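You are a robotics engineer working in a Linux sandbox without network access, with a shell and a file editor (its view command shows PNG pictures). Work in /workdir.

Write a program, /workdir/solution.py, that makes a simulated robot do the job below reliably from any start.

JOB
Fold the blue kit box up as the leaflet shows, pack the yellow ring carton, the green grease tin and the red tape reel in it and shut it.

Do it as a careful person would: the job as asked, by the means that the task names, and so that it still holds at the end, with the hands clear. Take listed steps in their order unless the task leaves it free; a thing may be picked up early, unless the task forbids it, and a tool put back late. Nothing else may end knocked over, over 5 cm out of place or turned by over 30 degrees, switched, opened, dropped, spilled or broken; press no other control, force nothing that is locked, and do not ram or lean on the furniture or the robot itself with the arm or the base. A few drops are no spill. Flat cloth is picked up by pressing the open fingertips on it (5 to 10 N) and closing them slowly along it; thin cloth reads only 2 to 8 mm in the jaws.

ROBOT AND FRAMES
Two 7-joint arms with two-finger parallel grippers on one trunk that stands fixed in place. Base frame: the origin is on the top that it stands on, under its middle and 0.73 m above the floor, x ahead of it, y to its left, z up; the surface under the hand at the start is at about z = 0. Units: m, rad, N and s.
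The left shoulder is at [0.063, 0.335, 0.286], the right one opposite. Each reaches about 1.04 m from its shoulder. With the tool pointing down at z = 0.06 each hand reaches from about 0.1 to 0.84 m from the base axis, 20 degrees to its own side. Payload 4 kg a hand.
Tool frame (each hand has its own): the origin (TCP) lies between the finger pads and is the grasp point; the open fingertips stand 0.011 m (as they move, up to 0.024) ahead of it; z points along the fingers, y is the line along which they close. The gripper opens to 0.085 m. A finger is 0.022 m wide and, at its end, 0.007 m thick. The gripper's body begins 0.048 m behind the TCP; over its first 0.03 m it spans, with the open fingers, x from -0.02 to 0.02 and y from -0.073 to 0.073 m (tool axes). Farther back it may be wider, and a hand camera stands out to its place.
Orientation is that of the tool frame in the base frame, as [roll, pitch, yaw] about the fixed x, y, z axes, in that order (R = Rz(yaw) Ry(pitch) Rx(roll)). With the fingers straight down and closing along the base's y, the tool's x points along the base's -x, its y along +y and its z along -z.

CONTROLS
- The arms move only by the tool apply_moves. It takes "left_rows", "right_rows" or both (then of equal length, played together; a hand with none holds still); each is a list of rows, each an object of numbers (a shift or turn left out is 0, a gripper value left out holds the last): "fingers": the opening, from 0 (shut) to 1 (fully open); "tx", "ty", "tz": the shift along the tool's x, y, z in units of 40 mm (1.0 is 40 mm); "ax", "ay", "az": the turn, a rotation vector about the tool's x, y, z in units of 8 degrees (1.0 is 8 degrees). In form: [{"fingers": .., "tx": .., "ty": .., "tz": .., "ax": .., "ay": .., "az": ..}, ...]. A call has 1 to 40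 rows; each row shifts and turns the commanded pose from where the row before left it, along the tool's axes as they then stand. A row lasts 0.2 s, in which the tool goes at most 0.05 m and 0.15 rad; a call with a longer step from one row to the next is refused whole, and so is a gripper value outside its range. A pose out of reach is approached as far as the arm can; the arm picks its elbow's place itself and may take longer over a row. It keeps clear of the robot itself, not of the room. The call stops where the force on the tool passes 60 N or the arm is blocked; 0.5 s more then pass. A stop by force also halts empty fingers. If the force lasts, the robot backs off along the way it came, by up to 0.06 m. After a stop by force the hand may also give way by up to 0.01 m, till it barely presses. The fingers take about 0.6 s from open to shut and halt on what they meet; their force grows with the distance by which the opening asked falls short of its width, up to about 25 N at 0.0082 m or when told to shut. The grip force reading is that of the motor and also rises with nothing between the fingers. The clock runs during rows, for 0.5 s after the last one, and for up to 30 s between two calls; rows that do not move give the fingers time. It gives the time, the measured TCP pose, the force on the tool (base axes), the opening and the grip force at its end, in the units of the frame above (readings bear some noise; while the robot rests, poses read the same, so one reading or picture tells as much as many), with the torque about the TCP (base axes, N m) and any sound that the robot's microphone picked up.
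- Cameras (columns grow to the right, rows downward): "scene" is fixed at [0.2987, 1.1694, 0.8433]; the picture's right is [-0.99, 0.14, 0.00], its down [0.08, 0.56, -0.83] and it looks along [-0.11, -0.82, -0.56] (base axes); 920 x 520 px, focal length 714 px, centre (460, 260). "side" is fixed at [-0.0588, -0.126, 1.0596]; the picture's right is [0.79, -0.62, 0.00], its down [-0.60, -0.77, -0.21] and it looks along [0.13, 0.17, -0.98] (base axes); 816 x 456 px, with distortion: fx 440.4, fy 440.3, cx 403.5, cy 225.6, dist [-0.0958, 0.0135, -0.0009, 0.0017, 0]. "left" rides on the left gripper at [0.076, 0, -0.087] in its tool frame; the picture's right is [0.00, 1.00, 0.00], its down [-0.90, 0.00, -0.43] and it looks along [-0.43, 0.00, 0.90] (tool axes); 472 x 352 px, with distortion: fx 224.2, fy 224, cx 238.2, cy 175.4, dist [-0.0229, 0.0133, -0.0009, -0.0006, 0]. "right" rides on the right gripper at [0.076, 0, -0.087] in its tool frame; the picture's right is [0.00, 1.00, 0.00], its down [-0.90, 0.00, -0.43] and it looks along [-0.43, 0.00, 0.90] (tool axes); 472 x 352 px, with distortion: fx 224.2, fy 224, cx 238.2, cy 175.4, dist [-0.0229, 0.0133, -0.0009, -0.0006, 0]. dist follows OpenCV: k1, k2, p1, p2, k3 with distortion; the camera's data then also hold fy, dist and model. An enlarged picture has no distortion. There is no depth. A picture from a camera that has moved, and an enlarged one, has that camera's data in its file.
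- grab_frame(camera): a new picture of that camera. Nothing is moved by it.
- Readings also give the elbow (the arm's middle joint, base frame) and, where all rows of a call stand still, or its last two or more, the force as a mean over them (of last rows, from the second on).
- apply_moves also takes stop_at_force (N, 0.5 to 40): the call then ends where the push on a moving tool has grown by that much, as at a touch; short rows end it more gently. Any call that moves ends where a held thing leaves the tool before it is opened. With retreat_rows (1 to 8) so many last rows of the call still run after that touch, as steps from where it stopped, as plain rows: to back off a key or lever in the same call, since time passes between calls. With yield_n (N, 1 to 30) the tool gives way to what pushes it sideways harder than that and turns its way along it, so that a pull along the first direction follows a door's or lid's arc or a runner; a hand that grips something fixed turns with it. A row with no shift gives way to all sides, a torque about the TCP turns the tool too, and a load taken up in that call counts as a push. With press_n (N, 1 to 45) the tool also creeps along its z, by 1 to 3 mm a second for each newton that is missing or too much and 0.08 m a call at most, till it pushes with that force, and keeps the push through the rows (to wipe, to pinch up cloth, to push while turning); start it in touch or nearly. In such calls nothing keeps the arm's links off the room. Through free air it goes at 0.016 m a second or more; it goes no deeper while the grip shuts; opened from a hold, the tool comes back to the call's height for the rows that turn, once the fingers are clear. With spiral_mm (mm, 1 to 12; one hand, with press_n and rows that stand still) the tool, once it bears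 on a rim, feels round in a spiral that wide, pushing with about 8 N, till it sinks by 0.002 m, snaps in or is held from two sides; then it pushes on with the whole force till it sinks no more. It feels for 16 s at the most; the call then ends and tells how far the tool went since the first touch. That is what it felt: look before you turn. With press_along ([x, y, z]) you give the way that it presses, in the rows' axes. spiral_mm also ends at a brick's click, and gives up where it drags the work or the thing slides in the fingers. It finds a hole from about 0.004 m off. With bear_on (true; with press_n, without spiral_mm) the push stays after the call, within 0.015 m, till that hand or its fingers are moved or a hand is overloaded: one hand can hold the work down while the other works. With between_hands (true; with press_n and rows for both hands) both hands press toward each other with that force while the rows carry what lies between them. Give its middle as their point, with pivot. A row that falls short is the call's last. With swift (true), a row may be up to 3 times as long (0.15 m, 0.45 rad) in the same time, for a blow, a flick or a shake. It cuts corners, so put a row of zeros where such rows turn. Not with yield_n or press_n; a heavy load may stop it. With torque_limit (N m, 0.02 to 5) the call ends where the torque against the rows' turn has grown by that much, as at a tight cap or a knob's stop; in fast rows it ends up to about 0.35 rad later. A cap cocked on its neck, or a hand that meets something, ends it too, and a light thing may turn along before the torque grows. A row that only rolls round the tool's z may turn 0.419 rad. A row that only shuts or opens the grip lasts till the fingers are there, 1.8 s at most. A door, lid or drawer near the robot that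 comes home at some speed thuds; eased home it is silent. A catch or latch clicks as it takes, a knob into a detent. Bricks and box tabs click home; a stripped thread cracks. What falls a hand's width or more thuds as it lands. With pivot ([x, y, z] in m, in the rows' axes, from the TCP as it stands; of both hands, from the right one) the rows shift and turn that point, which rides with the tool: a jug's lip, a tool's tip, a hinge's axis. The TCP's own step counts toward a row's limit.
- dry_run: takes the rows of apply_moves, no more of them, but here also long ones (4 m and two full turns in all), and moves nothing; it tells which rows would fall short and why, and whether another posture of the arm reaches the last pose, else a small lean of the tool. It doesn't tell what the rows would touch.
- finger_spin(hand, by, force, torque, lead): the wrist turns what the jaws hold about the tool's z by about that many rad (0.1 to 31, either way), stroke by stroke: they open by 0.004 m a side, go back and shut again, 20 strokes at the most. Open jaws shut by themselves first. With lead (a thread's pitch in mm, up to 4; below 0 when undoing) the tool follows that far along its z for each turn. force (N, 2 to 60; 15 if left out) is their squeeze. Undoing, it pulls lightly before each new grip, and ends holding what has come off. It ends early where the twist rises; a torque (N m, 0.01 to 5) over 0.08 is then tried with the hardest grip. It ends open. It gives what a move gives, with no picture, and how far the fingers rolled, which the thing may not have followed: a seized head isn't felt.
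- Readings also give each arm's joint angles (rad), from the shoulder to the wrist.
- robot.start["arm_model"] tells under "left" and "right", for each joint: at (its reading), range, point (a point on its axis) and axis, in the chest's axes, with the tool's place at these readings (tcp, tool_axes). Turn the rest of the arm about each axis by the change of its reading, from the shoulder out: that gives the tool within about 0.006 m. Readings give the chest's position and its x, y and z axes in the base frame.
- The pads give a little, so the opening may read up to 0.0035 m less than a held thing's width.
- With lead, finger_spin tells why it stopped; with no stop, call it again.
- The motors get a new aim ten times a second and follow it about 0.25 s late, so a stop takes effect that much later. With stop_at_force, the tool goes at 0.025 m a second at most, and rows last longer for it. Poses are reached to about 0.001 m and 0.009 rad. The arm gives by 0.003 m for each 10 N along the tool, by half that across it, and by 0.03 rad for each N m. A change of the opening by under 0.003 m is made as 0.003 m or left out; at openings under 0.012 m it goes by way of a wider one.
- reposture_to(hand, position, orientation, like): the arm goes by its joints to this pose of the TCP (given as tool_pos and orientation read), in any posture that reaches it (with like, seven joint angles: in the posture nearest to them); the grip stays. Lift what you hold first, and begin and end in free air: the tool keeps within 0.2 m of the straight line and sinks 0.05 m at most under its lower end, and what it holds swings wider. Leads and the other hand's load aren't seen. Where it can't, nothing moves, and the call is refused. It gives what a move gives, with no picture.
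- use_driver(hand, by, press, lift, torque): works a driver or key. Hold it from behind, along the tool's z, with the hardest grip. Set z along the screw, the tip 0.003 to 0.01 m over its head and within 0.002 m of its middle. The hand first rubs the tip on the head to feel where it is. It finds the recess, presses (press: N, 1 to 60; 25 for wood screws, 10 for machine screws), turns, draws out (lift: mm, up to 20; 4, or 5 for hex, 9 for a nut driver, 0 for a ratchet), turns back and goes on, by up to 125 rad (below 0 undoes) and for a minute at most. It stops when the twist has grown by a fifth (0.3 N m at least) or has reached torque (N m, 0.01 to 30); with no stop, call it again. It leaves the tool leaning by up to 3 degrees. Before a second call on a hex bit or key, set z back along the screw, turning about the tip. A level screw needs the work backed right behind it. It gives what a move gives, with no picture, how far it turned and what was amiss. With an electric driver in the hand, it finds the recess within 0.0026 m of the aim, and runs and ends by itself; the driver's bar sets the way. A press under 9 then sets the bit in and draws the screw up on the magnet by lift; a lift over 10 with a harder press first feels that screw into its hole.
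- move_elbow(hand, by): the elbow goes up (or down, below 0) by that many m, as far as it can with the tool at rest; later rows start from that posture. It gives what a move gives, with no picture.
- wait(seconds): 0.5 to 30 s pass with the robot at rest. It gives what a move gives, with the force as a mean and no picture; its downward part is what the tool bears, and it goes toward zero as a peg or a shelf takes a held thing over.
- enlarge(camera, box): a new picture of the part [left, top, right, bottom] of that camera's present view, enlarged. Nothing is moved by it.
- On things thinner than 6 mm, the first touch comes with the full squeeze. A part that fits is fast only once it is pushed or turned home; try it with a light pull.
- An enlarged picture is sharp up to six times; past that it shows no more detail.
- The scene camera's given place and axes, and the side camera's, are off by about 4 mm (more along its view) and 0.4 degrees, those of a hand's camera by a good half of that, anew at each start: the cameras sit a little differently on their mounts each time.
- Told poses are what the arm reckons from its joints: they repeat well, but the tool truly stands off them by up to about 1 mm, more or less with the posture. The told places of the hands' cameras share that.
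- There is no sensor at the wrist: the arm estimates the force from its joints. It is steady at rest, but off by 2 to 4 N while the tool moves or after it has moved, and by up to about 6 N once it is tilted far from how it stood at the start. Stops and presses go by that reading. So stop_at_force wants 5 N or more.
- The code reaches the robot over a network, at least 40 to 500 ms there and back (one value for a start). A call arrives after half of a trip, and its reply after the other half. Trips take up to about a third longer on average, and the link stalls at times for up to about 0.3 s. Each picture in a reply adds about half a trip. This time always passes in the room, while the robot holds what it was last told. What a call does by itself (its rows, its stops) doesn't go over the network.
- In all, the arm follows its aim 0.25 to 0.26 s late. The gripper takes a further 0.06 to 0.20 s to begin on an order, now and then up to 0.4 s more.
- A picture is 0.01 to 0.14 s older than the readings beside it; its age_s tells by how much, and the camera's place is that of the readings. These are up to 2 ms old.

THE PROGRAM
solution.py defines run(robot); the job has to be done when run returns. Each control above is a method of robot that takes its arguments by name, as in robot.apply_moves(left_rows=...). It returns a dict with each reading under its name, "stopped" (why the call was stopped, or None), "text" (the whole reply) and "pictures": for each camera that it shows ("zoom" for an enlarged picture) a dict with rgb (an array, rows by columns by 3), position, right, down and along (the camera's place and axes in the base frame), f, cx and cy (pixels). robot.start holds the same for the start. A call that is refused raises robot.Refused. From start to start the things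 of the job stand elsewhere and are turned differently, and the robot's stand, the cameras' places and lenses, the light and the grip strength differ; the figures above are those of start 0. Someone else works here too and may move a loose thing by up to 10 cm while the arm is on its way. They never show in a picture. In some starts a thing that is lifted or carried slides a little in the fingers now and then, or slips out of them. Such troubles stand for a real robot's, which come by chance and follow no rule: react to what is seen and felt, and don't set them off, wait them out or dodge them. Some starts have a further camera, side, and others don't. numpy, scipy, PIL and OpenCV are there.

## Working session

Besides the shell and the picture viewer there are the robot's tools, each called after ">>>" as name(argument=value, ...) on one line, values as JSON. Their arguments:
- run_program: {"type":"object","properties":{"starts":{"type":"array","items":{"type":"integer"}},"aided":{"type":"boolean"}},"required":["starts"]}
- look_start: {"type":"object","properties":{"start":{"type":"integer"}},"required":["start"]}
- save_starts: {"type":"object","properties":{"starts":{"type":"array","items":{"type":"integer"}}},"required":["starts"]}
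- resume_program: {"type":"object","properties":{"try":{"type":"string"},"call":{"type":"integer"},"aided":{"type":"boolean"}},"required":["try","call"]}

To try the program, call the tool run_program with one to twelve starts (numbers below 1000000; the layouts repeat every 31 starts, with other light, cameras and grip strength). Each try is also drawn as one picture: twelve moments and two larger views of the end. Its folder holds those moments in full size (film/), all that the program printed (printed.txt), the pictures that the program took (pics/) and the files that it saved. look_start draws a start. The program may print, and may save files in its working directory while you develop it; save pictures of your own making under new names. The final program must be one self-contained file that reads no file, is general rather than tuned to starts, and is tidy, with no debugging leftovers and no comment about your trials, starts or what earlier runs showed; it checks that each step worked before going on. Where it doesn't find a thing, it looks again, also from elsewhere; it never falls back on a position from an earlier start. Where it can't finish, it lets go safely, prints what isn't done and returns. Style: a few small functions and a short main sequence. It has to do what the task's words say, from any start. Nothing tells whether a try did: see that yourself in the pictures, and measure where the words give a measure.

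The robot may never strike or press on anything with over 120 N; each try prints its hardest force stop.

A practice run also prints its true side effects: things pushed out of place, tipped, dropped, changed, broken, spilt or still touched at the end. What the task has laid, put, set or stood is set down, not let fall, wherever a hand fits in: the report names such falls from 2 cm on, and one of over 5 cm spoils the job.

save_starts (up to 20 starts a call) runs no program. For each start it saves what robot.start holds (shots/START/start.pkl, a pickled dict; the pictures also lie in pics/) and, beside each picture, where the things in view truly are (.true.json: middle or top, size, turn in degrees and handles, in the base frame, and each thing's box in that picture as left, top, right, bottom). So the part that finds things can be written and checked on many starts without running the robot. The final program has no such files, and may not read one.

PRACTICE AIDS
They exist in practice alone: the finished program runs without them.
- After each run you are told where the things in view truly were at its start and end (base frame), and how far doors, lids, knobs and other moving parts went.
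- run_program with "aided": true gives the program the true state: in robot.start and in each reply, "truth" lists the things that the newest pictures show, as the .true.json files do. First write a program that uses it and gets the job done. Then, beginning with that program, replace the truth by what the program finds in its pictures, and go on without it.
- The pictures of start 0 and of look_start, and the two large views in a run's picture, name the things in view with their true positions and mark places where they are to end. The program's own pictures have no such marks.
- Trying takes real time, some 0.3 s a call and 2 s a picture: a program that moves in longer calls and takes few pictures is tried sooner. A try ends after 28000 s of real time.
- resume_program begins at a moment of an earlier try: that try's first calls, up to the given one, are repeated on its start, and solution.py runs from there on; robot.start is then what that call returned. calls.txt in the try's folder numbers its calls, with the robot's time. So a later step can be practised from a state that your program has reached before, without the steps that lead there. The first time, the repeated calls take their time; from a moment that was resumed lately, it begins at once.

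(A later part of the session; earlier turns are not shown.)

```bash
cd /workdir && cat src/d_jobs.py
```

```text
# ---------------------------------------------------------------- folding

OUTER, INNER = 1, -1
LID_LENGTH, WALL_LENGTH = 153.1, 39


def swept(world, *states):
    """Blocks for the box as it is, and as it will be with its hinges in each of these states."""
    blocks = standing(world.angles)
    for state in states:
        blocks += standing({**world.angles, **state}, set(PANELS) - set(carried_by(state)))
    return blocks


def swing_points(world, name, angles):
    """Points through which a panel and all on it pass, off the table, at these angles of its hinge."""
    points = np.vstack([box_points({**world.angles, name: angle}, 40, carried_by([name])) for angle in angles])
    return points[points[:, 2] > 5]


def pointing(p, name):
    """A hand's direction by its yaw, its lean toward its camera and its sway across that."""
    return turn(Z, getattr(p, name + "_yaw")) @ aim(0, getattr(p, name + "_lean"), getattr(p, name + "_sway"))


def pointing_ranges(name, lean, sway):
    return {name + "_yaw": (-200, 200), name + "_lean": (-lean, lean), name + "_sway": (-sway, sway)}


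def shut_fingers(x, y, z, direction):
    """The pose with the shut fingertips over x and y, and their lowest corner at z."""
    rise = PAD_HALF_WIDTH * abs(direction[..., 2, 0]) + PAD_THICKNESS * abs(direction[..., 2, 1])
    return shift(x, y, z + rise) @ direction @ shift(z=-tip(0))


def stroke(p, hinge, blocks, speed, points, width, tilt, pad=OUTER, pause=ROW_TIME,
           inward=0, sink=0, roll=None, twist=0):
    """The worker straddles a hinge, and the end of one pad's face follows (outward, up) points."""
    x, z, width, tilt = np.broadcast_arrays(*np.transpose(points), width, tilt)
    roll = p.roll if roll is None else roll
    poses = (place(*hinge) @ shift(x - inward + PAD_HALF_WIDTH * abs(sin(twist)), p.along,
                                   z - sink + PAD_HALF_WIDTH * abs(sin(roll)))
             @ turn(Z, twist) @ aim(90 * p.camera, tilt, roll) @ shift(0, -pad * p.camera * width / 2, -tip(width)))
    return Leg(WORKER, blocks, poses, width, speed, pause)


def stroke_ranges(along, roll):
    return {"camera": [-1, 1], "along": (-along, along), "roll": (-roll, roll)}


PEEL_RANGES = {"rock": [-1, 1], "squeeze": [6], "sink": [1.8]}


def peel(p, hinge, blocks, size, radius, width):
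    """Get a pad under the edge of a flat panel, and bend the panel up a little.

    One corner of the pad lifts the edge by friction while the pad rocks onto its other corner,
    which is then turned in below the edge. catch_edge feels how much squeeze and sink that takes."""
    rock, lead, trail = 11 * p.rock, -9 * p.rock, 5 * p.rock
    go = partial(stroke, p, hinge, blocks, width=width, tilt=4.5, roll=0, twist=lead)
    press, a = partial(go, 5, inward=p.squeeze, sink=p.sink), np.arange(10, 36, 5)
    return [go(FAST, [(size + NEAR, HOVER)]), go(30, [(size + NEAR, NEAR)]),
            partial(catch_edge, hinge=hinge, choice=p),
            press(np.c_[size - np.array([0, 0.5, 1, 1.5, 2]), (0.5, 1, 2, 3, 3)],
                  roll=rock * np.array([0.35, 0.7, 1, 1, 1]),
                  twist=lead + (trail - lead) * np.array([0, 0, 0, 0.57, 1])),
            press(np.c_[size - radius * (1 - cos(a)) - 3, radius * sin(a) - 2.5],
                  tilt=np.interp(a, (5, 15), (6, 13)), twist=trail * np.interp(a, (20, 35), (1, 0)),
                  roll=p.roll + (rock - p.roll) * np.interp(a, (15, 35), (1, 0))),
            partial(edge_is_held, hinge=hinge)]


def reach_out(p, role, poses):
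    """How far from under its shoulder a hand is at these poses in the box's frame."""
    return length((p.frame @ poses - shoulder(p.side * role))[..., :2, 3])


def in_line(p, hinge):
    """The cost of pushing out of line with the hand that holds, and of a rolled hand."""
    offset = (p.hold_y - hinge[1]) * cos(hinge[2]) - (p.hold_x - hinge[0]) * sin(hinge[2]) - p.along
    return (offset / 12) ** 2 + (p.roll / 7) ** 2 + (p.along / 40) ** 2


def held_down(name, spot, force, blocks, card, ranges, work, taste, outcome):
    """A job for the worker, during which the helper presses the card down within spot."""
    def legs(p):
        def helper(z, speed):
            return Leg(HELPER, blocks, shut_fingers(p.hold_x, p.hold_y, z, pointing(p, "hold")), 0, speed)

        hover, *rest = work(p)
        return [helper(HOVER, FAST), hover, partial(still_there, frame=p.frame), helper(NEAR, 30),
                partial(bear_down, role=HELPER, force=force), *rest, helper(10, 8), helper(HOVER, FAST),
                partial(observe, expected=outcome)]

    def weak_hold(p):
        far = np.maximum(reach_out(p, HELPER, shift(p.hold_x, p.hold_y)) - 600, 0)
        return (far / 100) ** 2 + (p.hold_lean / 25) ** 2 + (p.hold_sway / 11) ** 2

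    return Job(name, {"hold_x": spot[0], "hold_y": spot[1], **pointing_ranges("hold", 30, 18), **ranges},
               legs, lambda p: taste(p) + weak_hold(p), card=card)


def flap_job(world, name):
    """Fold a side, a wing or the lid's flap. Card springs back, so it is bent well over."""
    hinge, angle, failures = PANELS[name].hinge, world.angles[name], world.tries[f"fold the {name}"]
    size, along, spot = ((39, 45, ((-45, 45), (-65, 65))) if name in SIDES else
                         (30.5, 25, ((-40, 40), (150, 255))) if name in WINGS else
                         (30.4, 35, ((-55, 55), (165, 245))))
    eared = any(world.angles[ear] > 30 for ear in carried_by([name])[1:])
    top = 103 if name == "lid flap" else 99 if eared else 170
    creep = 3 + 2 * failures if top > 100 else 1
    blocks = standing(world.angles, but=carried_by([name]))

    def work(p):
        go = partial(stroke, p, hinge, blocks, width=45, tilt=5)
        if angle < 15:
            legs, a = peel(p, hinge, blocks, size, size, 45), np.arange(45, 91, 15)
        else:
            a = np.linspace(np.clip(angle - 25, 15, 60), 90, 6)
            x, z = size * cos(a[0]) + 9, max(0, size * sin(a[0]) - 9)
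            legs = [go(FAST, [(x, HOVER)]), go(25, [(x, z + 10)]), go(8, [(x, z)])]
        legs.append(go(8, np.c_[size * cos(a) - 2, np.maximum(size * sin(a) - 10, 0)],
                       inward=0.7 * p.squeeze * np.interp(a, (45, 90), (1, 0))))
        a, radius = np.linspace(90, top, 2 + (top - 90) // 10), size - 9
        arc = np.c_[radius * cos(a) - 2 * sin(a), 1.5 + radius * sin(a) + 2 * cos(a)]
        widths = np.interp(a, (97, 132), (45, 22))
        return legs + [go(6, arc[1:], width=widths[1:]), partial(note_give, choice=p),
                       go(6, arc[-1:], width=widths[-1], sink=p.sink, pause=creep),
                       go(15, [*arc[-2::-2], (14, radius), (14, 45)], width=widths[-1]),
                       go(FAST, [(14, HOVER)], width=widths[-1])]

    return held_down(f"fold the {name}", spot, 32,
                     swept(world, {name: 90}, {name: (90 + top) / 2}, {name: top}),
                     swing_points(world, name, np.arange(max(angle, 12), 91, 25)),
                     {**stroke_ranges(along, 18), **PEEL_RANGES}, work, partial(in_line, hinge=hinge),
                     {name: 89 if name in SIDES else 95 if name in WINGS else 54,
                      **{ear: world.angles[ear] if eared else -15 for ear in carried_by([name])[1:]}})


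def ear_job(world, name):
    """Shut fingers sweep an ear round into the box, then set its side upright again."""
    side = PANELS[name].parent
    sx, sy = np.sign(PANELS[name].hinge[:2])
    blocks = standing(world.angles, but=[name, side])

    def work(p):
        direction = pointing(p, "push")

        def against(speed, x, y, z, nx, ny, gap):
            """The fingers stand this gap off upright card that faces (nx, ny) at x and y."""
            across = [direction[..., 0, i] * nx + direction[..., 1, i] * ny for i in (X, Y, Z)]
            reach = (CARD / 2 + gap + PAD_HALF_WIDTH * abs(across[X]) + 10 * abs(across[Y])
                     + np.maximum(across[Z], 0) * np.maximum(WALL_LENGTH - z, 0))
            poses = shift(x + reach * nx, y + reach * ny, z) @ direction @ shift(z=-tip(0))
            return Leg(WORKER, blocks, poses, 0, speed)

        def ear(speed, a, z=10, gap=0):
            a = np.array(a)
            return against(speed, sx * (82 - 34 * sin(a)), sy * (78.3 + 34 * cos(a)), np.array(z),
                           sx * cos(a), sy * sin(a), gap)

        def wall(speed, z, gap):
            return against(speed, sx * 81.5, sy * 50, np.array(z), sx, 0, np.array(gap))

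        return [ear(FAST, -60, HOVER, 14), ear(FAST, -60, gap=14), ear(12, range(-60, 91, 15)),
                ear(12, np.linspace(100, 168, 7))._replace(pause=2), ear(15, 168, (10, 45, 58), 12),
                wall(FAST, (58, 28), 18), wall(8, 28, -4.5)._replace(pause=1), wall(15, 28, 14), wall(FAST, HOVER, 14)]

    def taste(p):
        """Fingers that lean over the ear push at its top, and so press its tip into the card below."""
        over = np.maximum(pointing(p, "push")[..., :2, 2] * (6 * sx, 10 * sy), 0)
        return ((p.push_lean / 10) ** 2 + (p.push_sway / 8) ** 2 + length(over) ** 2
                + (np.hypot(p.hold_x, p.hold_y) / 60) ** 2)

    return held_down(f"fold the {name}", ((-55, 55), (-50, 50)), 28, swept(world, {name: 90}, {name: 140}),
                     swing_points(world, name, (30, 60)), pointing_ranges("push", 20, 15), work, taste,
                     {name: 86, side: 88})


def front_job(world):
    """Raise the front wall, roll it over the ears and pinch it until its tabs click home."""
    hinge = PANELS["front wall"].hinge
    blocks = standing(world.angles, but=ROLLED + EARS)
    wall, top, inner = (world.angles[name] for name in ROLLED)

    def work(p):
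        outside = partial(stroke, p, hinge, blocks, width=60, tilt=4)
        inside = partial(outside, pad=INNER)
        curl = [*peel(p, hinge, blocks, 82, 43, 60),
                outside(8, [(68, 26), (62, 34), (52.5, 44), (42, 53)], inward=p.squeeze * np.array([0.5, 0.3, 0.1, 0])),
                outside(10, [(25, 63), (7, 68), (-10, 67), (-25, 63)], width=(60, 50, 40, 30)),
                outside(8, [(-30, 58), (-32, 50), (-33, 42)], width=30, pause=1),
                outside(20, [(-22, 60), (0, 72), (30, 70), (56, 64)], width=(30, 40, 55, 60), pause=0),
                outside(25, [(56, 92)])]
        tip_in = [inside(FAST, [(58, 92), (58, 56)], width=0),
                  inside(10, [(32, 58), (11, 61), (-5, 60), (-15, 54), (-21, 46), (-22, 41.5)], width=0,
                         tilt=(4, 4, 0, -5, -10, -12)),
                  partial(note_give, choice=p),
                  inside(6, [(-22, 41.5)] * 5 + [(-24, 41.5), (-28, 41)], width=(0, 0, 8, 16, 26, 34, 38),
                         tilt=[-12] * 6 + [0], sink=p.sink)]
        a = np.linspace(np.clip(wall - 15, 10, 45), 90, 7)
        arc = np.c_[WALL_LENGTH * cos(a) - 1, np.maximum(WALL_LENGTH * sin(a) - 9, 0)]
        straddle = [outside(FAST, [(arc[0, 0] + 16, 92)]), outside(25, [arc[0] + (16, 10)]),
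                    outside(8, [arc[0] + (16, 0), *arc]), outside(6, [(-1, 37)] * 4, width=(60, 50, 40, 30), tilt=17)]
        legs = straddle if top + inner > 82 else tip_in if wall + top + inner > 60 else curl + tip_in
        legs += [inside(4, [(x, z)], width=width, tilt=tilt, sink=share * p.sink) for x, z, width, tilt, share in (
            (-30, 39, 35, 8, 1), (-30, 36, 33, 8, 1), (-29, 29, 31, 4, 0.7), (-25, 24, 26, 2, 0.4),
            (-27, 15, 28, 0, 0), (-26, 8, 27, 0, 0), (-20, 9, 21, 0, 0), (-15, 12, 16, 0, 0))]
        legs += [inside(4, [(-8, z)] * 2, width=9, tilt=tilt)._replace(width=0)
                 for z, tilt in ((12, 0), (9, 8), (7, -8), (6, 4), (6, -8), (6, 4), (6, -8), (9, 0))]
        inside = partial(inside, tilt=0)
        return legs + [inside(6, [(-15, 15)] * 2, width=22), inside(30, [(-15, 62)], width=22),
                       inside(8, [(-6, 62), (-6, WALL_HEIGHT + NEAR - CARD)], width=0),
                       partial(bear_down, role=WORKER, force=30), inside(20, [(-6, HOVER + 15)], width=0)]

    return held_down("fold the front wall", ((-55, 55), (-10, 70)), 30, standing(world.angles),
                     swing_points(world, "front wall", (8, 25, 50)), {**stroke_ranges(10, 15), **PEEL_RANGES}, work,
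                     partial(in_line, hinge=hinge), dict.fromkeys(ROLLED, 90))


def lift_job(world):
    """Swing the lid up by its flap, so that it stays off the table for a finger to get behind it."""
    hinge = PANELS["back wall"].hinge
    blocks = standing(world.angles, but=carried_by(["back wall"]))

    def work(p):
        def swing(speed, a, tilt, width, out=0, back=0):
            a, radius = np.array(a), LID_LENGTH + WALL_LENGTH
            poses = (place(*hinge) @ shift(radius * cos(a) + out, p.along, CARD / 2 + radius * sin(a))
                     @ aim(90 * p.camera, -np.array(tilt), p.roll) @ shift(z=-32 - np.array(back)))
            return Leg(WORKER, blocks, poses, width, speed)

        low = world.angles["back wall"] + 0.8 * world.angles["lid"]
        up = np.linspace(low, 85, 18)[1:]
        return [swing(FAST, low, 0, 50, 10, HOVER - 10), swing(FAST, low, 0, 50, 10, 20), swing(8, low, 0, 50, 10),
                swing(8, [low] * 4, 0, np.array([35, 20, 3, 0]), np.array([7, 4, 0, 0])), swing(8, low, 0, 0),
                swing(25, up, (up - low) * 21 / (85 - low), 0), swing(35, (75, 60, 45, 30), 21, 0),
                swing(8, (30, 30), 21, 50), swing(FAST, 30, 21, 50, back=60)._replace(pause=1.5)]

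    return held_down("fold the back wall", ((-50, 50), (-50, 30)), 22,
                     swept(world, {"back wall": 45}, {"back wall": 85, "lid flap": 30}),
                     swing_points(world, "back wall", (3, 15, 30, 50, 70, 85)), stroke_ranges(35, 15), work,
                     lambda p: 0.3 * in_line(p, hinge) + (p.roll / 10) ** 2, {"back wall": 25, "lid": 3})


def close_job(world):
    """The helper tips the lid over from behind and then backs the box, and the worker shuts it.

    The worker's hand forms a hook: one finger keeps the lid down while the other tucks the flap in."""
    hinge, now = PANELS["back wall"].hinge, standing(world.angles)
    wall, lid = world.angles["back wall"], world.angles["lid"]

    def way(angle):
        return np.stack([cos(angle), sin(angle)], -1)

    def behind_lid(walls, lids, gap=0):
        slope = np.add(walls, lids)
        corner = (0, CARD / 2) + WALL_LENGTH * way(walls) + 154.5 * way(slope) + CARD / 2 * way(slope - 90)
        down = np.interp(slope, (75, 125), (20, 55))[..., None]
        return corner - down * way(np.maximum(slope, 65)) + gap * way(-25)

    def legs(p):
        def push(speed, points, lean=25, blocks=()):
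            """The shut fingertips' edge that faces the lid follows (backward, up) points."""
            x, z = np.transpose(points)
            poses = (place(*hinge) @ shift(x, p.push_along, z) @ aim(0, np.array(lean), p.push_roll)
                     @ shift(PAD_HALF_WIDTH) @ turn(Z, p.push_flip) @ shift(z=-tip(0)))
            return Leg(HELPER, blocks, poses, 0, speed)

        def steady(speed, depth, blocks=()):
            """The back fingertip bears on top of the front wall."""
            return stroke(p, hinge, blocks, speed, [(-160, WALL_HEIGHT) + depth * way(-65)], 44, -25)

        def hook(speed, *places, blocks=()):
            """A place is the lid's slope, how far in from its edge the hook is, and how far above it."""
            points = [(3, 40.3) + (inward - LID_LENGTH) * way(-slope) + (gap - 18) * way(90 - slope)
                      for slope, inward, gap in places]
            return stroke(p, hinge, blocks, speed, points, 44, np.array(places)[:, 0] - 26.3, INNER)

        start, walls, bent = behind_lid(wall, lid, gap=35), np.linspace(wall, 90, 13), max(lid, 10)
        lids = np.interp(np.arange(13), (0, 5), (lid, bent))
        back_up = [push(FAST, [(15, 100), (15, 25)], 15), push(6, [(3, 25)], 15)]
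        if wall + lid < 138:
            tip_over = [
                steady(FAST, -50, now), push(FAST, [start + (0, 70)], blocks=now),
                partial(still_there, frame=p.frame), steady(FAST, -6.5), partial(bear_down, role=WORKER, force=12),
                push(FAST, [start]), push(8, [behind_lid(wall, lid, gap=-2)]),
                push(20, behind_lid(walls[:6], lids[:6], gap=-2)), push(20, behind_lid(walls[6:], lids[6:])),
                push(20, behind_lid(90, np.linspace(bent, max(bent, 46), 9))), box_is_held,
                steady(5, -5), steady(FAST, -65),
                push(15, behind_lid(90, np.linspace(max(bent, 49), 62, 4))),
                hook(FAST, (28, -82, 15), (28, -32, 25)), hook(6, (28, -29, 6), (24, -29, 0)),
                push(FAST, [behind_lid(90, 62) + 20 * way(50)]), *back_up]
        else:
            tip_over = [hook(FAST, (36, -29, 50), blocks=now), push(FAST, [(20, 100)], 15, now),
                        partial(still_there, frame=p.frame), *back_up, hook(10, (34, -29, 0), (24, -29, 0))]
        return [*tip_over, hook(5, (20, -26, 0), (19, -10, 0), (18, 9, 0)), lid_follows,
                hook(5, (13, 9, 0), (8.8, 8, 0)), lid_follows, hook(5, (8.8, -25, 0)),
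                *[leg for slope in (6, 3.5, 1.5, -0.3) for leg in (hook(6, (slope, -25, 0)), lid_follows)],
                hook(6, (0, -27, 30)), push(FAST, [(20, 25), (30, 110)], 15), hook(FAST, (10, -27, 80)), lid_stays]

    return Job("shut the lid",
               {**stroke_ranges(35, 12), "push_along": (-35, 35), "push_roll": (-20, 20), "push_flip": [0, 180]}, legs,
               lambda p: (p.along / 20) ** 2 + (p.roll / 6) ** 2 + (p.push_along / 20) ** 2 + (p.push_roll / 9) ** 2,
               card=swing_points(world, "back wall", (wall, 60, 90)))


# ---------------------------------------------------------------- moving the box and the items

SLOTS = {"ring carton": (0, 39), "grease tin": (-32, -22), "tape reel": (32, -22)}


def watching(p, points):
    """The cost of an idle helper that does not have these points of the box's frame in view."""
    return 4 * (1 - in_view(free_hand(p, HELPER)[:, 0], points, 420).mean(-1, keepdims=True))


def carry_job(world, target):
    """Slide the box along the way to the target, as far as the arm goes.

    It is pinched by a raised side, or, while it lies flat, dragged by both fingertips."""
    raised = [np.sign(PANELS[name].hinge[0]) for name in SIDES if 70 < world.angles[name] < 105]
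    frames = inverse(world.frame) @ box_way(world, target, np.linspace(0, 1, 6))[0]
    blocks = standing(world.angles)
    passing = [Block(into @ inverse(frame), half + 20, 0) for into, half, _ in blocks for frame in frames]
    wide, shut, high = (28, 0, 0) if raised else (70, 70, 3)

    def pressed(p, poses):
        """Flat card needs some 14 N, and an arm gives the more the farther out it reaches."""
        return poses if raised else shift(z=-np.maximum(2 + reach_out(p, WORKER, poses) ** 2 / 28000, 4.5)) @ poses

    def legs(p):
        if raised:
            slope = np.where(p.wall < 0, *(world.angles[name] for name in SIDES))
            grip = (place(81.5 * p.wall, 0, 90 - 90 * p.wall) @ shift(15 * cos(slope), p.along, 16)
                    @ aim(90 * p.camera, 90 - slope, p.roll) @ shift(z=-tip(0)))
        else:
            grip = (place(p.x, p.y, p.yaw) @ shift(z=CARD + PAD_HALF_WIDTH * abs(sin(p.roll))) @ aim(0, p.roll)
                    @ shift(z=-tip(wide)))
        way = inverse(p.frame) @ box_way(world, target, p.share * np.linspace(0, 1, 13))
        near, above = shift(z=high) @ grip, shift(z=HOVER - 16 * bool(raised)) @ grip
        return [Leg(HELPER, passing, free_hand(p, HELPER), OPEN, FAST), Leg(WORKER, blocks, above, wide, FAST),
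                partial(still_there, frame=p.frame), Leg(WORKER, (), near, wide, 25),
                Leg(WORKER, (), pressed(p, grip).repeat(3, 1), shut, 4),
                Leg(WORKER, (), pressed(p, way[:, 1:] @ grip), shut, 20),
                Leg(WORKER, (), (way[:, -1:] @ near).repeat(2, 1), wide, 25),
                Leg(WORKER, (), way[:, -1:] @ above, wide, FAST), partial(observe, moved_to=(p.frame @ way)[0, -1])]

    def taste(p):
        arrival = (inverse(p.frame) @ box_way(world, target, p.share))[:, 0]
        off_middle = p.along if raised else np.hypot(p.x, p.y - 40) / 2
        return (25 * (1 - p.share) + (p.roll / 10) ** 2 + (off_middle / 35) ** 2
                + watching(p, apply(arrival, box_points(world.angles, 200)[::6])))

    ranges = ({"wall": raised, **stroke_ranges(45, 20)} if raised else
              {"x": (-30, 30), "y": (-40, 220), "yaw": (-200, 200), "roll": (-25, 25)})
    return Job("move the box", {"share": (0.2, 1), **ranges, **free_ranges(HELPER)}, legs, taste)


def item_job(world, name, title, ranges, goal, taste, packing):
    """Pick an item up and set it down at goal(p), a pose in the box's frame.

    In a tight spot the jaws may come askew to it, since it turns as they shut."""
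    item = ITEMS[name]
    blocks = standing(world.angles) + [item_block(other, inverse(world.frame) @ world.item_pose(other))
                                       for other in world.packed]
    distant = [Block(into, half + 20, rounding) for into, half, rounding in blocks]
    skew = 0 if packing or item.round else 35
    wide, firm, loose = min(item.width + 30 + skew, OPEN), item.width - 7, item.width + 7
    in_hand = world.held and {"side": [world.worker],
                              "lean": [-np.degrees(np.arcsin(world.arms.pose[world.worker][2, 0]))]}

    def legs(p):
        grip = (shift(z=4 + PAD_HALF_WIDTH * abs(sin(p.lean))) @ turn(Z, p.grip_yaw) @ aim(0, p.lean)
                @ shift(z=-tip(item.width)))
        source, target = inverse(p.frame) @ world.item_pose(name) @ turn(Z, p.skew), goal(p)

        def at(pose, heights, width, speed):
            return Leg(WORKER, blocks, pose @ shift(z=np.array(heights)) @ grip, width, speed)

        pick = [at(source, HOVER, wide, FAST), partial(item_still_there, name=name), at(source, 22, wide, FAST),
                at(source, 0, wide, 5)._replace(force_limit=15), at(source, (0, 0, 0), firm, 10),
                partial(take_hold, name=name), at(source, (10, HOVER), firm, 25), partial(take_hold, name=name)]
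        return [Leg(HELPER, distant, free_hand(p, HELPER), OPEN, FAST), *([] if in_hand else pick),
                at(target, HOVER, firm, FREE_WAY), *[partial(still_there, frame=p.frame)] * packing,
                at(target, 42, firm, 20), at(target, 12, firm, 5)._replace(force_limit=15), at(target, -0.5, firm, 4),
                partial(put_down, name=name, pose=target[0, 0], packing=packing),
                at(target, (-0.5, -0.5), loose, 4), at(target, (20, HOVER), loose, 20),
                partial(item_in_place, name=name)]

    turning = (-200, 200) if item.round else [0, 180]
    ranges = {"grip_yaw": turning, "put_yaw": turning, "lean": (-40, 40), "skew": (-skew, skew), **ranges,
              **free_ranges(HELPER), **(in_hand or {})}
    return Job(title, ranges, legs, lambda p: taste(p) + (p.lean / 15) ** 2 + (p.skew / 10) ** 2
               + watching(p, lifted(INSIDE, CARD)), name)


def pack_job(world, name):
    others = [item_block(other, place(*world.items[other][:3])) for other in world.packed]
    slot = np.array(SLOTS[name])

    def goal(p):
        return shift(z=CARD) @ place(p.x, p.y, p.put_yaw)

    def taste(p):
        rim = apply(goal(p), item_rim(name))
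        spare = np.minimum(np.minimum(rim[..., :2] - INSIDE[0], INSIDE[1] - rim[..., :2]).min((-1, -2)),
                           gap_to_blocks(rim, 0, others) - 6)
        return 3 * np.maximum(-spare, 0) + (np.hypot(p.x - slot[0], p.y - slot[1]) / 5) ** 2 / (1 + 9 * len(others))

    return item_job(world, name, f"pack the {name}", {"x": (-45, 45), "y": (-40, 45)}, goal, taste, True)


def aside_job(world, name, frames):
    """Put an item down on bare table, well away from the box at each of these frames."""
    outline = apply(frames, box_points(world.angles, 60)).reshape(-1, 3)[:, :2]
    others = np.array([world.item_pose(other)[:2, 3] for other in world.items if other != name])

    def taste(p):
        spot = np.c_[p.x, p.y]
        near_box, near_item = (length(spot[:, None] - points).min(1) for points in (outline, others))
        elbow_room = world.room.gap(lifted(spot, 110))
        spare = np.min([world.room.floor_gap(lifted(spot, 0)) - 50, elbow_room - 60, near_box - 70, near_item - 90], 0)
        return (2 * np.maximum(-spare, 0) + 0.1 * np.maximum(130 - near_box, 0) + 0.1 * np.maximum(170 - elbow_room, 0)
                + 0.01 * length(spot - frames[-1, :2, 3]))[:, None]

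    return item_job(world, name, f"set the {name} aside", {"x": (-100, 750), "y": (-750, 750), "put_yaw": (-200, 200)},
                    lambda p: inverse(p.frame) @ place(p.x, p.y, p.put_yaw), taste, False)
```

```bash
cd /workdir && cat src/e_main.py; cat lf3.py; cat lf1.py; cat exp/half.py
```

```text
# ---------------------------------------------------------------- checking

MOST_YIELD = 24
HINGE_GROUPS = [ROLLED, ["back wall", "lid"], *([name] for name in SIDES + EARS + WINGS + ["lid flap"])]


def locate_box(world, pictures, guess=None, unsure=(), hinges=False):
    """Bring the box up to date, and with hinges also those of them that don't look as expected."""
    guess, only_lid = world.box if guess is None else guess, hinges and world.tries["shut the lid"]
    fit = fit_lid(pictures, guess) if only_lid else fit_box(pictures, guess, unsure)
    for group in HINGE_GROUPS * (hinges and not only_lid):
        handled = any(world.tries[f"fold the {name}"] for name in (group[0], PANELS[group[0]].parent))
        amiss = any(fit.misses[name] > max(fit.hits[name], 6) for name in carried_by(group))
        if handled and amiss and fit.share > 0.3:
            other = fit_box(pictures, rough_angles(pictures, fit.values, group), group)
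            fit = other if other.share > fit.share + 0.01 else fit
    if fit.share > 0.6:
        world.box = fit.values
        return fit


def locate_item(world, pictures, name, reach=130):
    """Bring an item up to date from the surest sighting within reach of where it was."""
    pose = world.item_pose(name)
    for seen in sightings(pictures, name):
        distance = length(pose[:2, 3] - seen[:2])
        if distance < reach and seen.doubt < (11 if distance < 20 and reach < 50 else 5):
            old_yaw = bearing(pose[0, 0], pose[1, 0])
            pose = place(seen.x, seen.y, old_yaw + wrap(2 * (seen.yaw - old_yaw)) / 2 * (not ITEMS[name].round))
            world.put(name, pose)
            return True
    return False


def look_at(world, points, reach=400):
    """Pictures of these points from new places."""
    old = dict(world.arms.pose)

    def worth(tools):
        return sum(30 * in_view(tool, points, reach).mean(-1) - 4 * tool[:, :2, 0] @ old[side][:2, 0]
                   for side, tool in tools.items())

    return look_from(world, worth)


def run_over(world, name):
    """Whether the box now lies where an item was last seen, and so must have pushed it."""
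    points = apply(world.frame, box_points(world.angles, 120))
    footprint = cv2.convexHull(np.float32(points[points[:, Z] < ITEM_HEIGHT, :2]))
    return cv2.pointPolygonTest(footprint, tuple(world.item_pose(name)[:2, 3]), True) > -10


def observe(world, expected=(), moved_to=None):
    """See what has become of the box, from other places too if the first look does not tell."""
    world.expect(dict(expected), moved_to)
    pictures, wanted = world.pictures(), carried_by(list(expected)[:1] or ["base"])
    for reach in (130, 220, 350, 600):
        fit = locate_box(world, pictures, None, expected, True)
        if not fit:
            guess = rough_place(pictures + world.pictures(world.fixed_cameras), world.box, reach, reach / 3)
            fit = locate_box(world, pictures, guess, expected, True)
        if fit and (sum(fit.hits[name] for name in wanted) >= 8 or reach > 300):
            for name in set(world.items) - set(world.packed) - {world.held}:
                if not locate_item(world, pictures, name) and run_over(world, name):
                    find_item(world, name)
            return
        points = box_points(world.angles, 120, wanted if fit else PANELS)
        pictures = look_at(world, apply(world.frame if fit else place(*guess[:3]), points))
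    raise Trouble("the box is not to be seen")


def look_afresh(world):
    """A glance tells where the hands may go; then they look at the whole box from new places."""
    locate_box(world, world.pictures(), hinges=True)
    look_at(world, apply(world.frame, box_points(world.angles, 120)))
    observe(world)


def find_item(world, name):
    """Look for an item round where it was, and then farther afield."""
    for attempt in range(6):
        ring = lifted(COMPASS[::4] * (90 + 60 * max(attempt - 2, 0)) + world.item_pose(name)[:2, 3], 0)
        pictures = look_at(world, ring, 380 + 40 * attempt) if attempt else world.pictures()
        pictures += world.pictures(world.fixed_cameras * (attempt > 0))
        if locate_item(world, pictures, name, 160 + 200 * attempt):
            x, y, yaw = spot_of(inverse(world.frame) @ world.item_pose(name))
            if name not in world.packed and (abs(np.array([x, y])) < 70).all():
                world.packed.append(name)
                world.items[name] = x, y, yaw
            return
    raise Trouble(f"the {name} is not to be seen")


def still_there(world, frame):
    if not locate_box(world, world.pictures()):
        raise Trouble("the box is not as it was")
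    distance, angle = apart(np.reshape(frame, (4, 4)), world.frame)
    if distance > 15 or angle > 5:
        raise Trouble("the box has moved")


def item_still_there(world, name):
    world.sought = name
    if not locate_item(world, world.pictures([HANDS[world.worker]]), name, 22):
        raise Trouble(f"the {name} is not where it was")


def push_on(world, role, via, way, force, stiffness):
    """Go by these shifts in the box's frame, then on along way until the hand meets this force.

    Returns how far along way the hand was sent, and how far of that it gave way."""
    arms, side, axes = world.arms, world.worker * role, world.frame[:3, :3]
    start, depth, way = arms.pose[side], force / stiffness, axes @ way
    world.idle_force = arms.reading(side, "ft_force")
    steps = [Step({side: shift(*axes @ point) @ start}, {}, 6) for point in via]
    for tries_left in range(5, -1, -1):
        arms.play(steps + [Step({side: shift(*axes @ via[-1] + depth * way) @ start}, {}, 6)] * 2)
        steps, met = [], (world.idle_force - arms.reading(side, "ft_force")) @ way
        yielded = (arms.pose[side] - arms.measured(side))[:3, 3] @ way
        if met > (0.9 if tries_left else 0.6) * force or yielded > MOST_YIELD - 2:
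            return depth, yielded
        depth += np.clip((force - met) * yielded / met, 1.5, min(MOST_YIELD - yielded, 6)) if met > 5 else 4
    raise Trouble("the card gives no resistance")


def bear_down(world, role, force):
    push_on(world, role, [(0, 0, CARD - NEAR)], (0, 0, -1), force, 5.5)


def catch_edge(world, hinge, choice):
    """Run the pad along the table against a flat panel's edge, which also shows where that is.

    An arm that pushes toward its own shoulder tends to rise, so it is aimed a little down."""
    out, on_table = np.array([cos(hinge[2]), sin(hinge[2]), 0]), np.array([0, 0, -NEAR - 1.8])
    reach = (inverse(world.frame) @ (world.arms.pose[world.worker] - shoulder(world.worker)))[:2, 3]
    way = (0, 0, -max(0.2 * reach @ out[:2] / length(reach), -0.05)) - out
    depth, yielded = push_on(world, WORKER, [on_table, on_table - NEAR * out], way, 14, 2.4)
    beyond = np.clip(depth - yielded - 1, -5, 10)
    world.expect({}, world.frame @ shift(*-beyond * out))
    choice.squeeze, choice.sink = depth - beyond, 1.8 - depth * way[Z]


def note_give(world, choice):
    """How far the card has pushed the worker up, so that the next legs can make up for it."""
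    arms = world.arms
    choice.sink = np.clip((arms.measured(world.worker) - arms.pose[world.worker])[Z, 3], 0, 10)


def edge_is_held(world, hinge):
    push = world.arms.reading(world.worker, "ft_force") - world.idle_force
    if push @ world.frame[:3, :3] @ (cos(hinge[2]), sin(hinge[2]), 0) < 3.5:
        raise Trouble("the edge has slipped off the pad")


def box_is_held(world):
    if (world.arms.reading(world.worker, "ft_force") - world.idle_force)[Z] < 3:
        raise Trouble("the box has slid from under the finger")


def lid_follows(world):
    world.lid_home = False
    if world.arms.reading(world.worker, "ft_force")[Z] > 20:
        raise Trouble("the lid does not go down")


def lid_stays(world):
    world.lid_home = True
    world.expect(dict(zip(LID, (87, 93, 86))))
    look_afresh(world)


def in_fingers(world, name):
    return -5.5 < world.arms.opening(world.worker) - ITEMS[name].width < 8


def take_hold(world, name):
    if not in_fingers(world, name):
        raise Trouble(f"the {name} is not in the fingers")
    world.held = name


def put_down(world, name, pose, packing):
    take_hold(world, name)
    world.held = None
    world.packed += [name] * packing
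    world.put(name, world.frame @ pose)


def item_in_place(world, name):
    pictures = world.pictures()
    locate_box(world, pictures)
    if not locate_item(world, pictures, name, 30):
        pose = world.item_pose(name)
        world.packed = [other for other in world.packed if other != name]
        world.put(name, pose)
        raise Trouble(f"the {name} is not where it was put")
    world.sought = None


# ---------------------------------------------------------------- doing the work

CONTENT, MOVING, PATIENCE, MOST_TROUBLE = 22, 8, 8, 20


def perform(world, job, choice):
    """Go through a job's legs. After each check they are laid out anew by what it showed."""
    arms, side = world.arms, int(choice.side[0, 0])
    world.worker = side
    world.tries[job.name] += 1
    travel(world, *starts(world, job, choice))
    legs, steps = job.legs(choice), []
    for index in range(len(legs)):
        leg = legs[index]
        if isinstance(leg, Leg) and leg.speed is not FREE_WAY:
            hand, poses = side * leg.role, world.frame @ leg.poses[0]
            own = [Step({hand: pose}, {hand: width}, leg.speed)
                   for pose, width in zip(poses, np.broadcast_to(leg.width, len(poses)))]
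            if leg.force_limit:
                arms.play(steps, carrying=bool(world.held))
                arms.play(own, carrying=bool(world.held), stop_at_force=leg.force_limit)
            steps = [] if leg.force_limit else steps + own + own[-1:] * round(leg.pause / ROW_TIME)
            continue
        arms.play(steps, carrying=bool(world.held))
        arms.fell_short(35)
        steps = []
        if isinstance(leg, Leg):
            travel(world, {side * leg.role: world.frame @ leg.poses[0, 0]}, {})
        else:
            leg(world)
            choice.frame = world.frame[None, None]
            legs = job.legs(choice)


def options(world, jobs, effort, dead_ends):
    """Jobs with ways to do them, the best first, here or at places that are not known as dead ends."""
    def shunning(job):
        return job._replace(taste=lambda p: job.taste(p) + 30 * sum(
            length(p.frame[..., :2, 3] - spot) < 70 for spot in dead_ends))

    found = [(job, plan(world, job, effort=effort)) for job in jobs]
    if not any(choice and choice.cost < CONTENT for _, choice in found):
        found += [(job, plan(world, shunning(job), NEAR_BY, effort + 1)) for job in jobs]
    if effort > 1 and not any(choice and choice.cost < 2 * CONTENT for _, choice in found):
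        found += [(job, plan(world, shunning(job), ANYWHERE, effort + 2)) for job in jobs]
    return sorted((option for option in found if option[1]),
                  key=lambda option: option[1].cost + MOVING * hasattr(option[1], "dx"))


def first_step(world, job, choice):
    """What has to be moved, if anything, before a job can be done in the chosen way."""
    if not choice:
        return aside_job(world, job.held, world.frame[None])
    if choice.in_the_way:
        return aside_job(world, choice.in_the_way[0], np.array([world.frame, choice.frame[0, 0]]))
    return carry_job(world, choice) if hasattr(choice, "dx") else None


def arrange(world, jobs):
    """One of the jobs and a way to do it, after moving the box or an item where that is needed."""
    dead_ends, hand_over = [], [(jobs[0], None)] * bool(jobs[0].held and not world.held)
    for effort in (1, 1, 2, 2, 3, 3, 4, 4):
        for job, choice in (options(world, jobs, effort, dead_ends) + hand_over)[:effort]:
            first = first_step(world, job, choice)
            if not first:
                return job, choice
            way = plan(world, first, effort=effort + 1)
            if way and not way.in_the_way:
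                perform(world, first, way)
                break
            if hasattr(choice, "dx") and effort > 1:
                dead_ends.append(choice.frame[0, 0, :2, 3])
    raise Trouble(f"no way was found to {jobs[0].name}")


def let_go(world):
    """Let go of the card and take both hands up, the worker first."""
    arms = world.arms
    if world.held and not in_fingers(world, world.held):
        world.put(world.held, arms.pose[world.worker])
        world.held = None
    for side in (world.worker, -world.worker):
        pose, width = arms.pose[side], arms.width[side]
        if side == world.worker and not world.held:
            width = min(max(width, arms.opening(side)) + 8, OPEN)
        with suppress(Trouble):
            arms.play([Step({}, {side: width}, FAST)] * 2
                      + [Step({side: shift(z=max(0, HOVER + 10 - pose[2, 3])) @ pose}, {}, 15)])


def recover(world):
    """After trouble: let go and look afresh."""
    let_go(world)
    look_afresh(world)
    if world.sought and not world.held:
        find_item(world, world.sought)
        world.sought = None


def lid_height(angles):
    return WALL_LENGTH * sin(angles["back wall"]) + LID_LENGTH * sin(angles["back wall"] + angles["lid"])


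def walls_locked(world):
    """Whether the front wall stands rolled over, and both its tabs were heard or it was pressed again."""
    wall, top, inner = (world.angles[name] for name in ROLLED)
    heard = world.arms.clicks >= 2 or world.tries["fold the front wall"] > 2
    world.locked = world.locked or wall > 75 and top + inner > 150 and heard
    return world.locked


def lid_shut(world):
    """Whether the lid was felt to go all the way down, and is seen to have stayed there."""
    return world.lid_home and world.angles["back wall"] + world.angles["lid"] > 174


def next_jobs(world):
    """The jobs that may come next in the leaflet's order, going by how the box now stands."""
    def short(names, angle):
        return [name for name in names if angles[name] < angle - 4 * min(world.tries[f"fold the {name}"], 3)]

    angles = world.angles
    if world.held:
        return [aside_job(world, world.held, world.frame[None])]
    if not walls_locked(world):
        return ([flap_job(world, name) for name in short(SIDES, 84)]
                or [ear_job(world, name) for name in short(EARS, 78)] or [front_job(world)])
    if lid_height(angles) < 48 and angles["lid"] < 45:
        return ([flap_job(world, name) for name in short(WINGS, 82)]
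                or [flap_job(world, name) for name in short(["lid flap"], 40)] or [lift_job(world)])
    return ([pack_job(world, name) for name in ITEMS if name not in world.packed][:1]
            or ([] if lid_shut(world) else [close_job(world)]))


def work(world):
    """Do one job after another until none is left."""
    troubled, jobs = False, next_jobs(world)
    while world.tries["get past trouble"] < MOST_TROUBLE:
        try:
            if troubled:
                recover(world)
            troubled, jobs = False, next_jobs(world)
            if not jobs:
                return
            if world.tries[jobs[0].name] >= PATIENCE:
                break
            perform(world, *arrange(world, jobs))
        except Trouble as trouble:
            print("Trouble:", str(trouble)[:110])
            world.tries["get past trouble"] += 1
            troubled = True
    raise Trouble(f"could not {jobs[0].name}")


def give_up(world, reason):
    """Lower what is still held until it bears on something, let go, and tell what is left."""
    arms, side = world.arms, world.worker
    if world.held:
        with suppress(Trouble):
            arms.play([Step({side: shift(z=22 - arms.pose[side][Z, 3]) @ arms.pose[side]}, {}, 5)],
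                      carrying=True, stop_at_force=12)
        world.held = None
    let_go(world)
    left = (["folding the box"] * (not walls_locked(world))
            + [f"packing the {name}" for name in ITEMS if name not in world.packed]
            + ["shutting the lid"] * (not lid_shut(world)))
    print(f"Gave up ({reason}). Not done: {', '.join(left)}.")


def run(robot):
    world = World(robot)
    try:
        survey(world)
        work(world)
    except (Trouble, robot.Refused) as reason:
        return give_up(world, reason)
    with suppress(Trouble):
        stand_back(world)
    print("The box is folded, packed and shut.")
exec(open('lf2.py').read().split("if __name__")[0])
tiles=[]
for f,pose in TRUE.items():
    pics,w=survey_pics(f); old=load_room('runs/'+f); s=f
    row=[]
    for name,ps in (('all',pics),('noside',[p for p in pics if p.camera!='side'])):
        room=Room(ps,place(*w['box'][:3]),w['items'].values()); P,u,t=surface(pose); g=room.gap(P)
        s+=f' | {name} max {g.max():.0f} med {np.median(g):.0f} foot {room.floor_gap(P[t==0]).max():.0f}/{room.floor_gap(P[t==0]).min():.0f} free {(room.floor>0).sum()}/{(old.floor>0).sum()}'
        row.append(room)
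    print(s)
    tiles.append(np.vstack([np.where(r.floor[...,0]>0,255,np.where(r.heights>1000,0,128))[85:160] for r in [old]+row]).astype(np.uint8))
Image.fromarray(np.vstack([np.hstack(tiles[:5]),np.hstack(tiles[5:])])).resize((1540,630),Image.NEAREST).save('m.png')
exec(open('dev_now.py').read())
import sys
TRUE={'127_start218':(423,-84,-49),'127_start219':(437,-208,-87),'127_start234':(510,136,-92),'127_start229':(446,-26,-49),'127_start230':(440,-191,-98),'127_start231':(445,-283,-97),'127_start232':(524,71,-88),'127_start233':(474,-47,-47),'127_start235':(498,-115,-52),'127_start236':(458,-293,-87)}
def surface(pose):
    u,s=np.meshgrid(np.linspace(-210,210,43),np.linspace(0,1,28))
    return apply(place(*pose),np.c_[u.ravel(),-96.5+135*s.ravel(),265*s.ravel()]),u.ravel(),s.ravel()
class W: pass
for f,pose in TRUE.items():
    room=load_room('runs/'+f); P,u,s=surface(pose); g=room.gap(P)
    k=g.argmax(); print(f,'map gap on true leaflet: max %.0f at u=%.0f s=%.2f, 90%% %.0f, median %.0f'%(g[k],u[k],s[k],np.percentile(g,90),np.median(g)), 'floor gap at foot', room.floor_gap(P[s==0]).max().round())
    L=pickle.load(open(f'runs/{f}/log.pkl','rb'))
    if f[-3:] not in ('218','219','234'): continue
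    for n,t,name,vals,box in L['choices']:
        st=[x for x in L['states'] if x['n']==n][-1]
        world=World.__new__(World); vars(world).update(st['world']); world.room=room; world.arms=Arms.__new__(Arms); vars(world.arms).update(st['arms'])
        if 'move' in name or 'aside' in name: continue
        c=chosen(**{a:b for a,b in vals.items() if a not in('cost','slack')}); c.frame=world.frame[None,None]; c.sink=np.full((1,1),1.8); c.squeeze=np.full((1,1),6.)
        part=name.replace('fold the ',''); item=[i for i in ITEMS if i in name]
        job=(front_job(world) if part=='front wall' else ear_job(world,part) if part in EARS else flap_job(world,part) if part in PANELS and part!='back wall' else pack_job(world,item[0]) if item else close_job(world) if 'shut' in name else lift_job(world))
        out=''
        for role,tr in tracks(job.legs(c)).items():
            side=int(c.side[0,0])*role; tool=c.frame@tr.poses; ang=joints(tool,side); m,r=arm_balls(tool,tr.widths,side,ang)
            d=length(m[0][:,:,None]-P).min(-1)-r; i,j=np.unravel_index(d.argmin(),d.shape)
            if d.min()<30: out+=f' role{role} gap {d.min():.0f} ball {j}/{HAND_BALLS} moment {i}/{len(d)} mapgap {room.gap(m[0][i,j][None])[0]-r[j]:.0f} z {m[0][i,j,2]:.0f};'
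        if job.card is not None:
            d=length(apply(world.frame,job.card)[:,None]-P).min()
            if d<20: out+=f' card {d:.0f}'
        d=length(apply(world.frame,box_points(world.angles,30))[:,None]-P).min()
        if d<15: out+=f' box {d:.0f}'
        if out: print('   ',n,name,out)
NO_SIDE='half'
```

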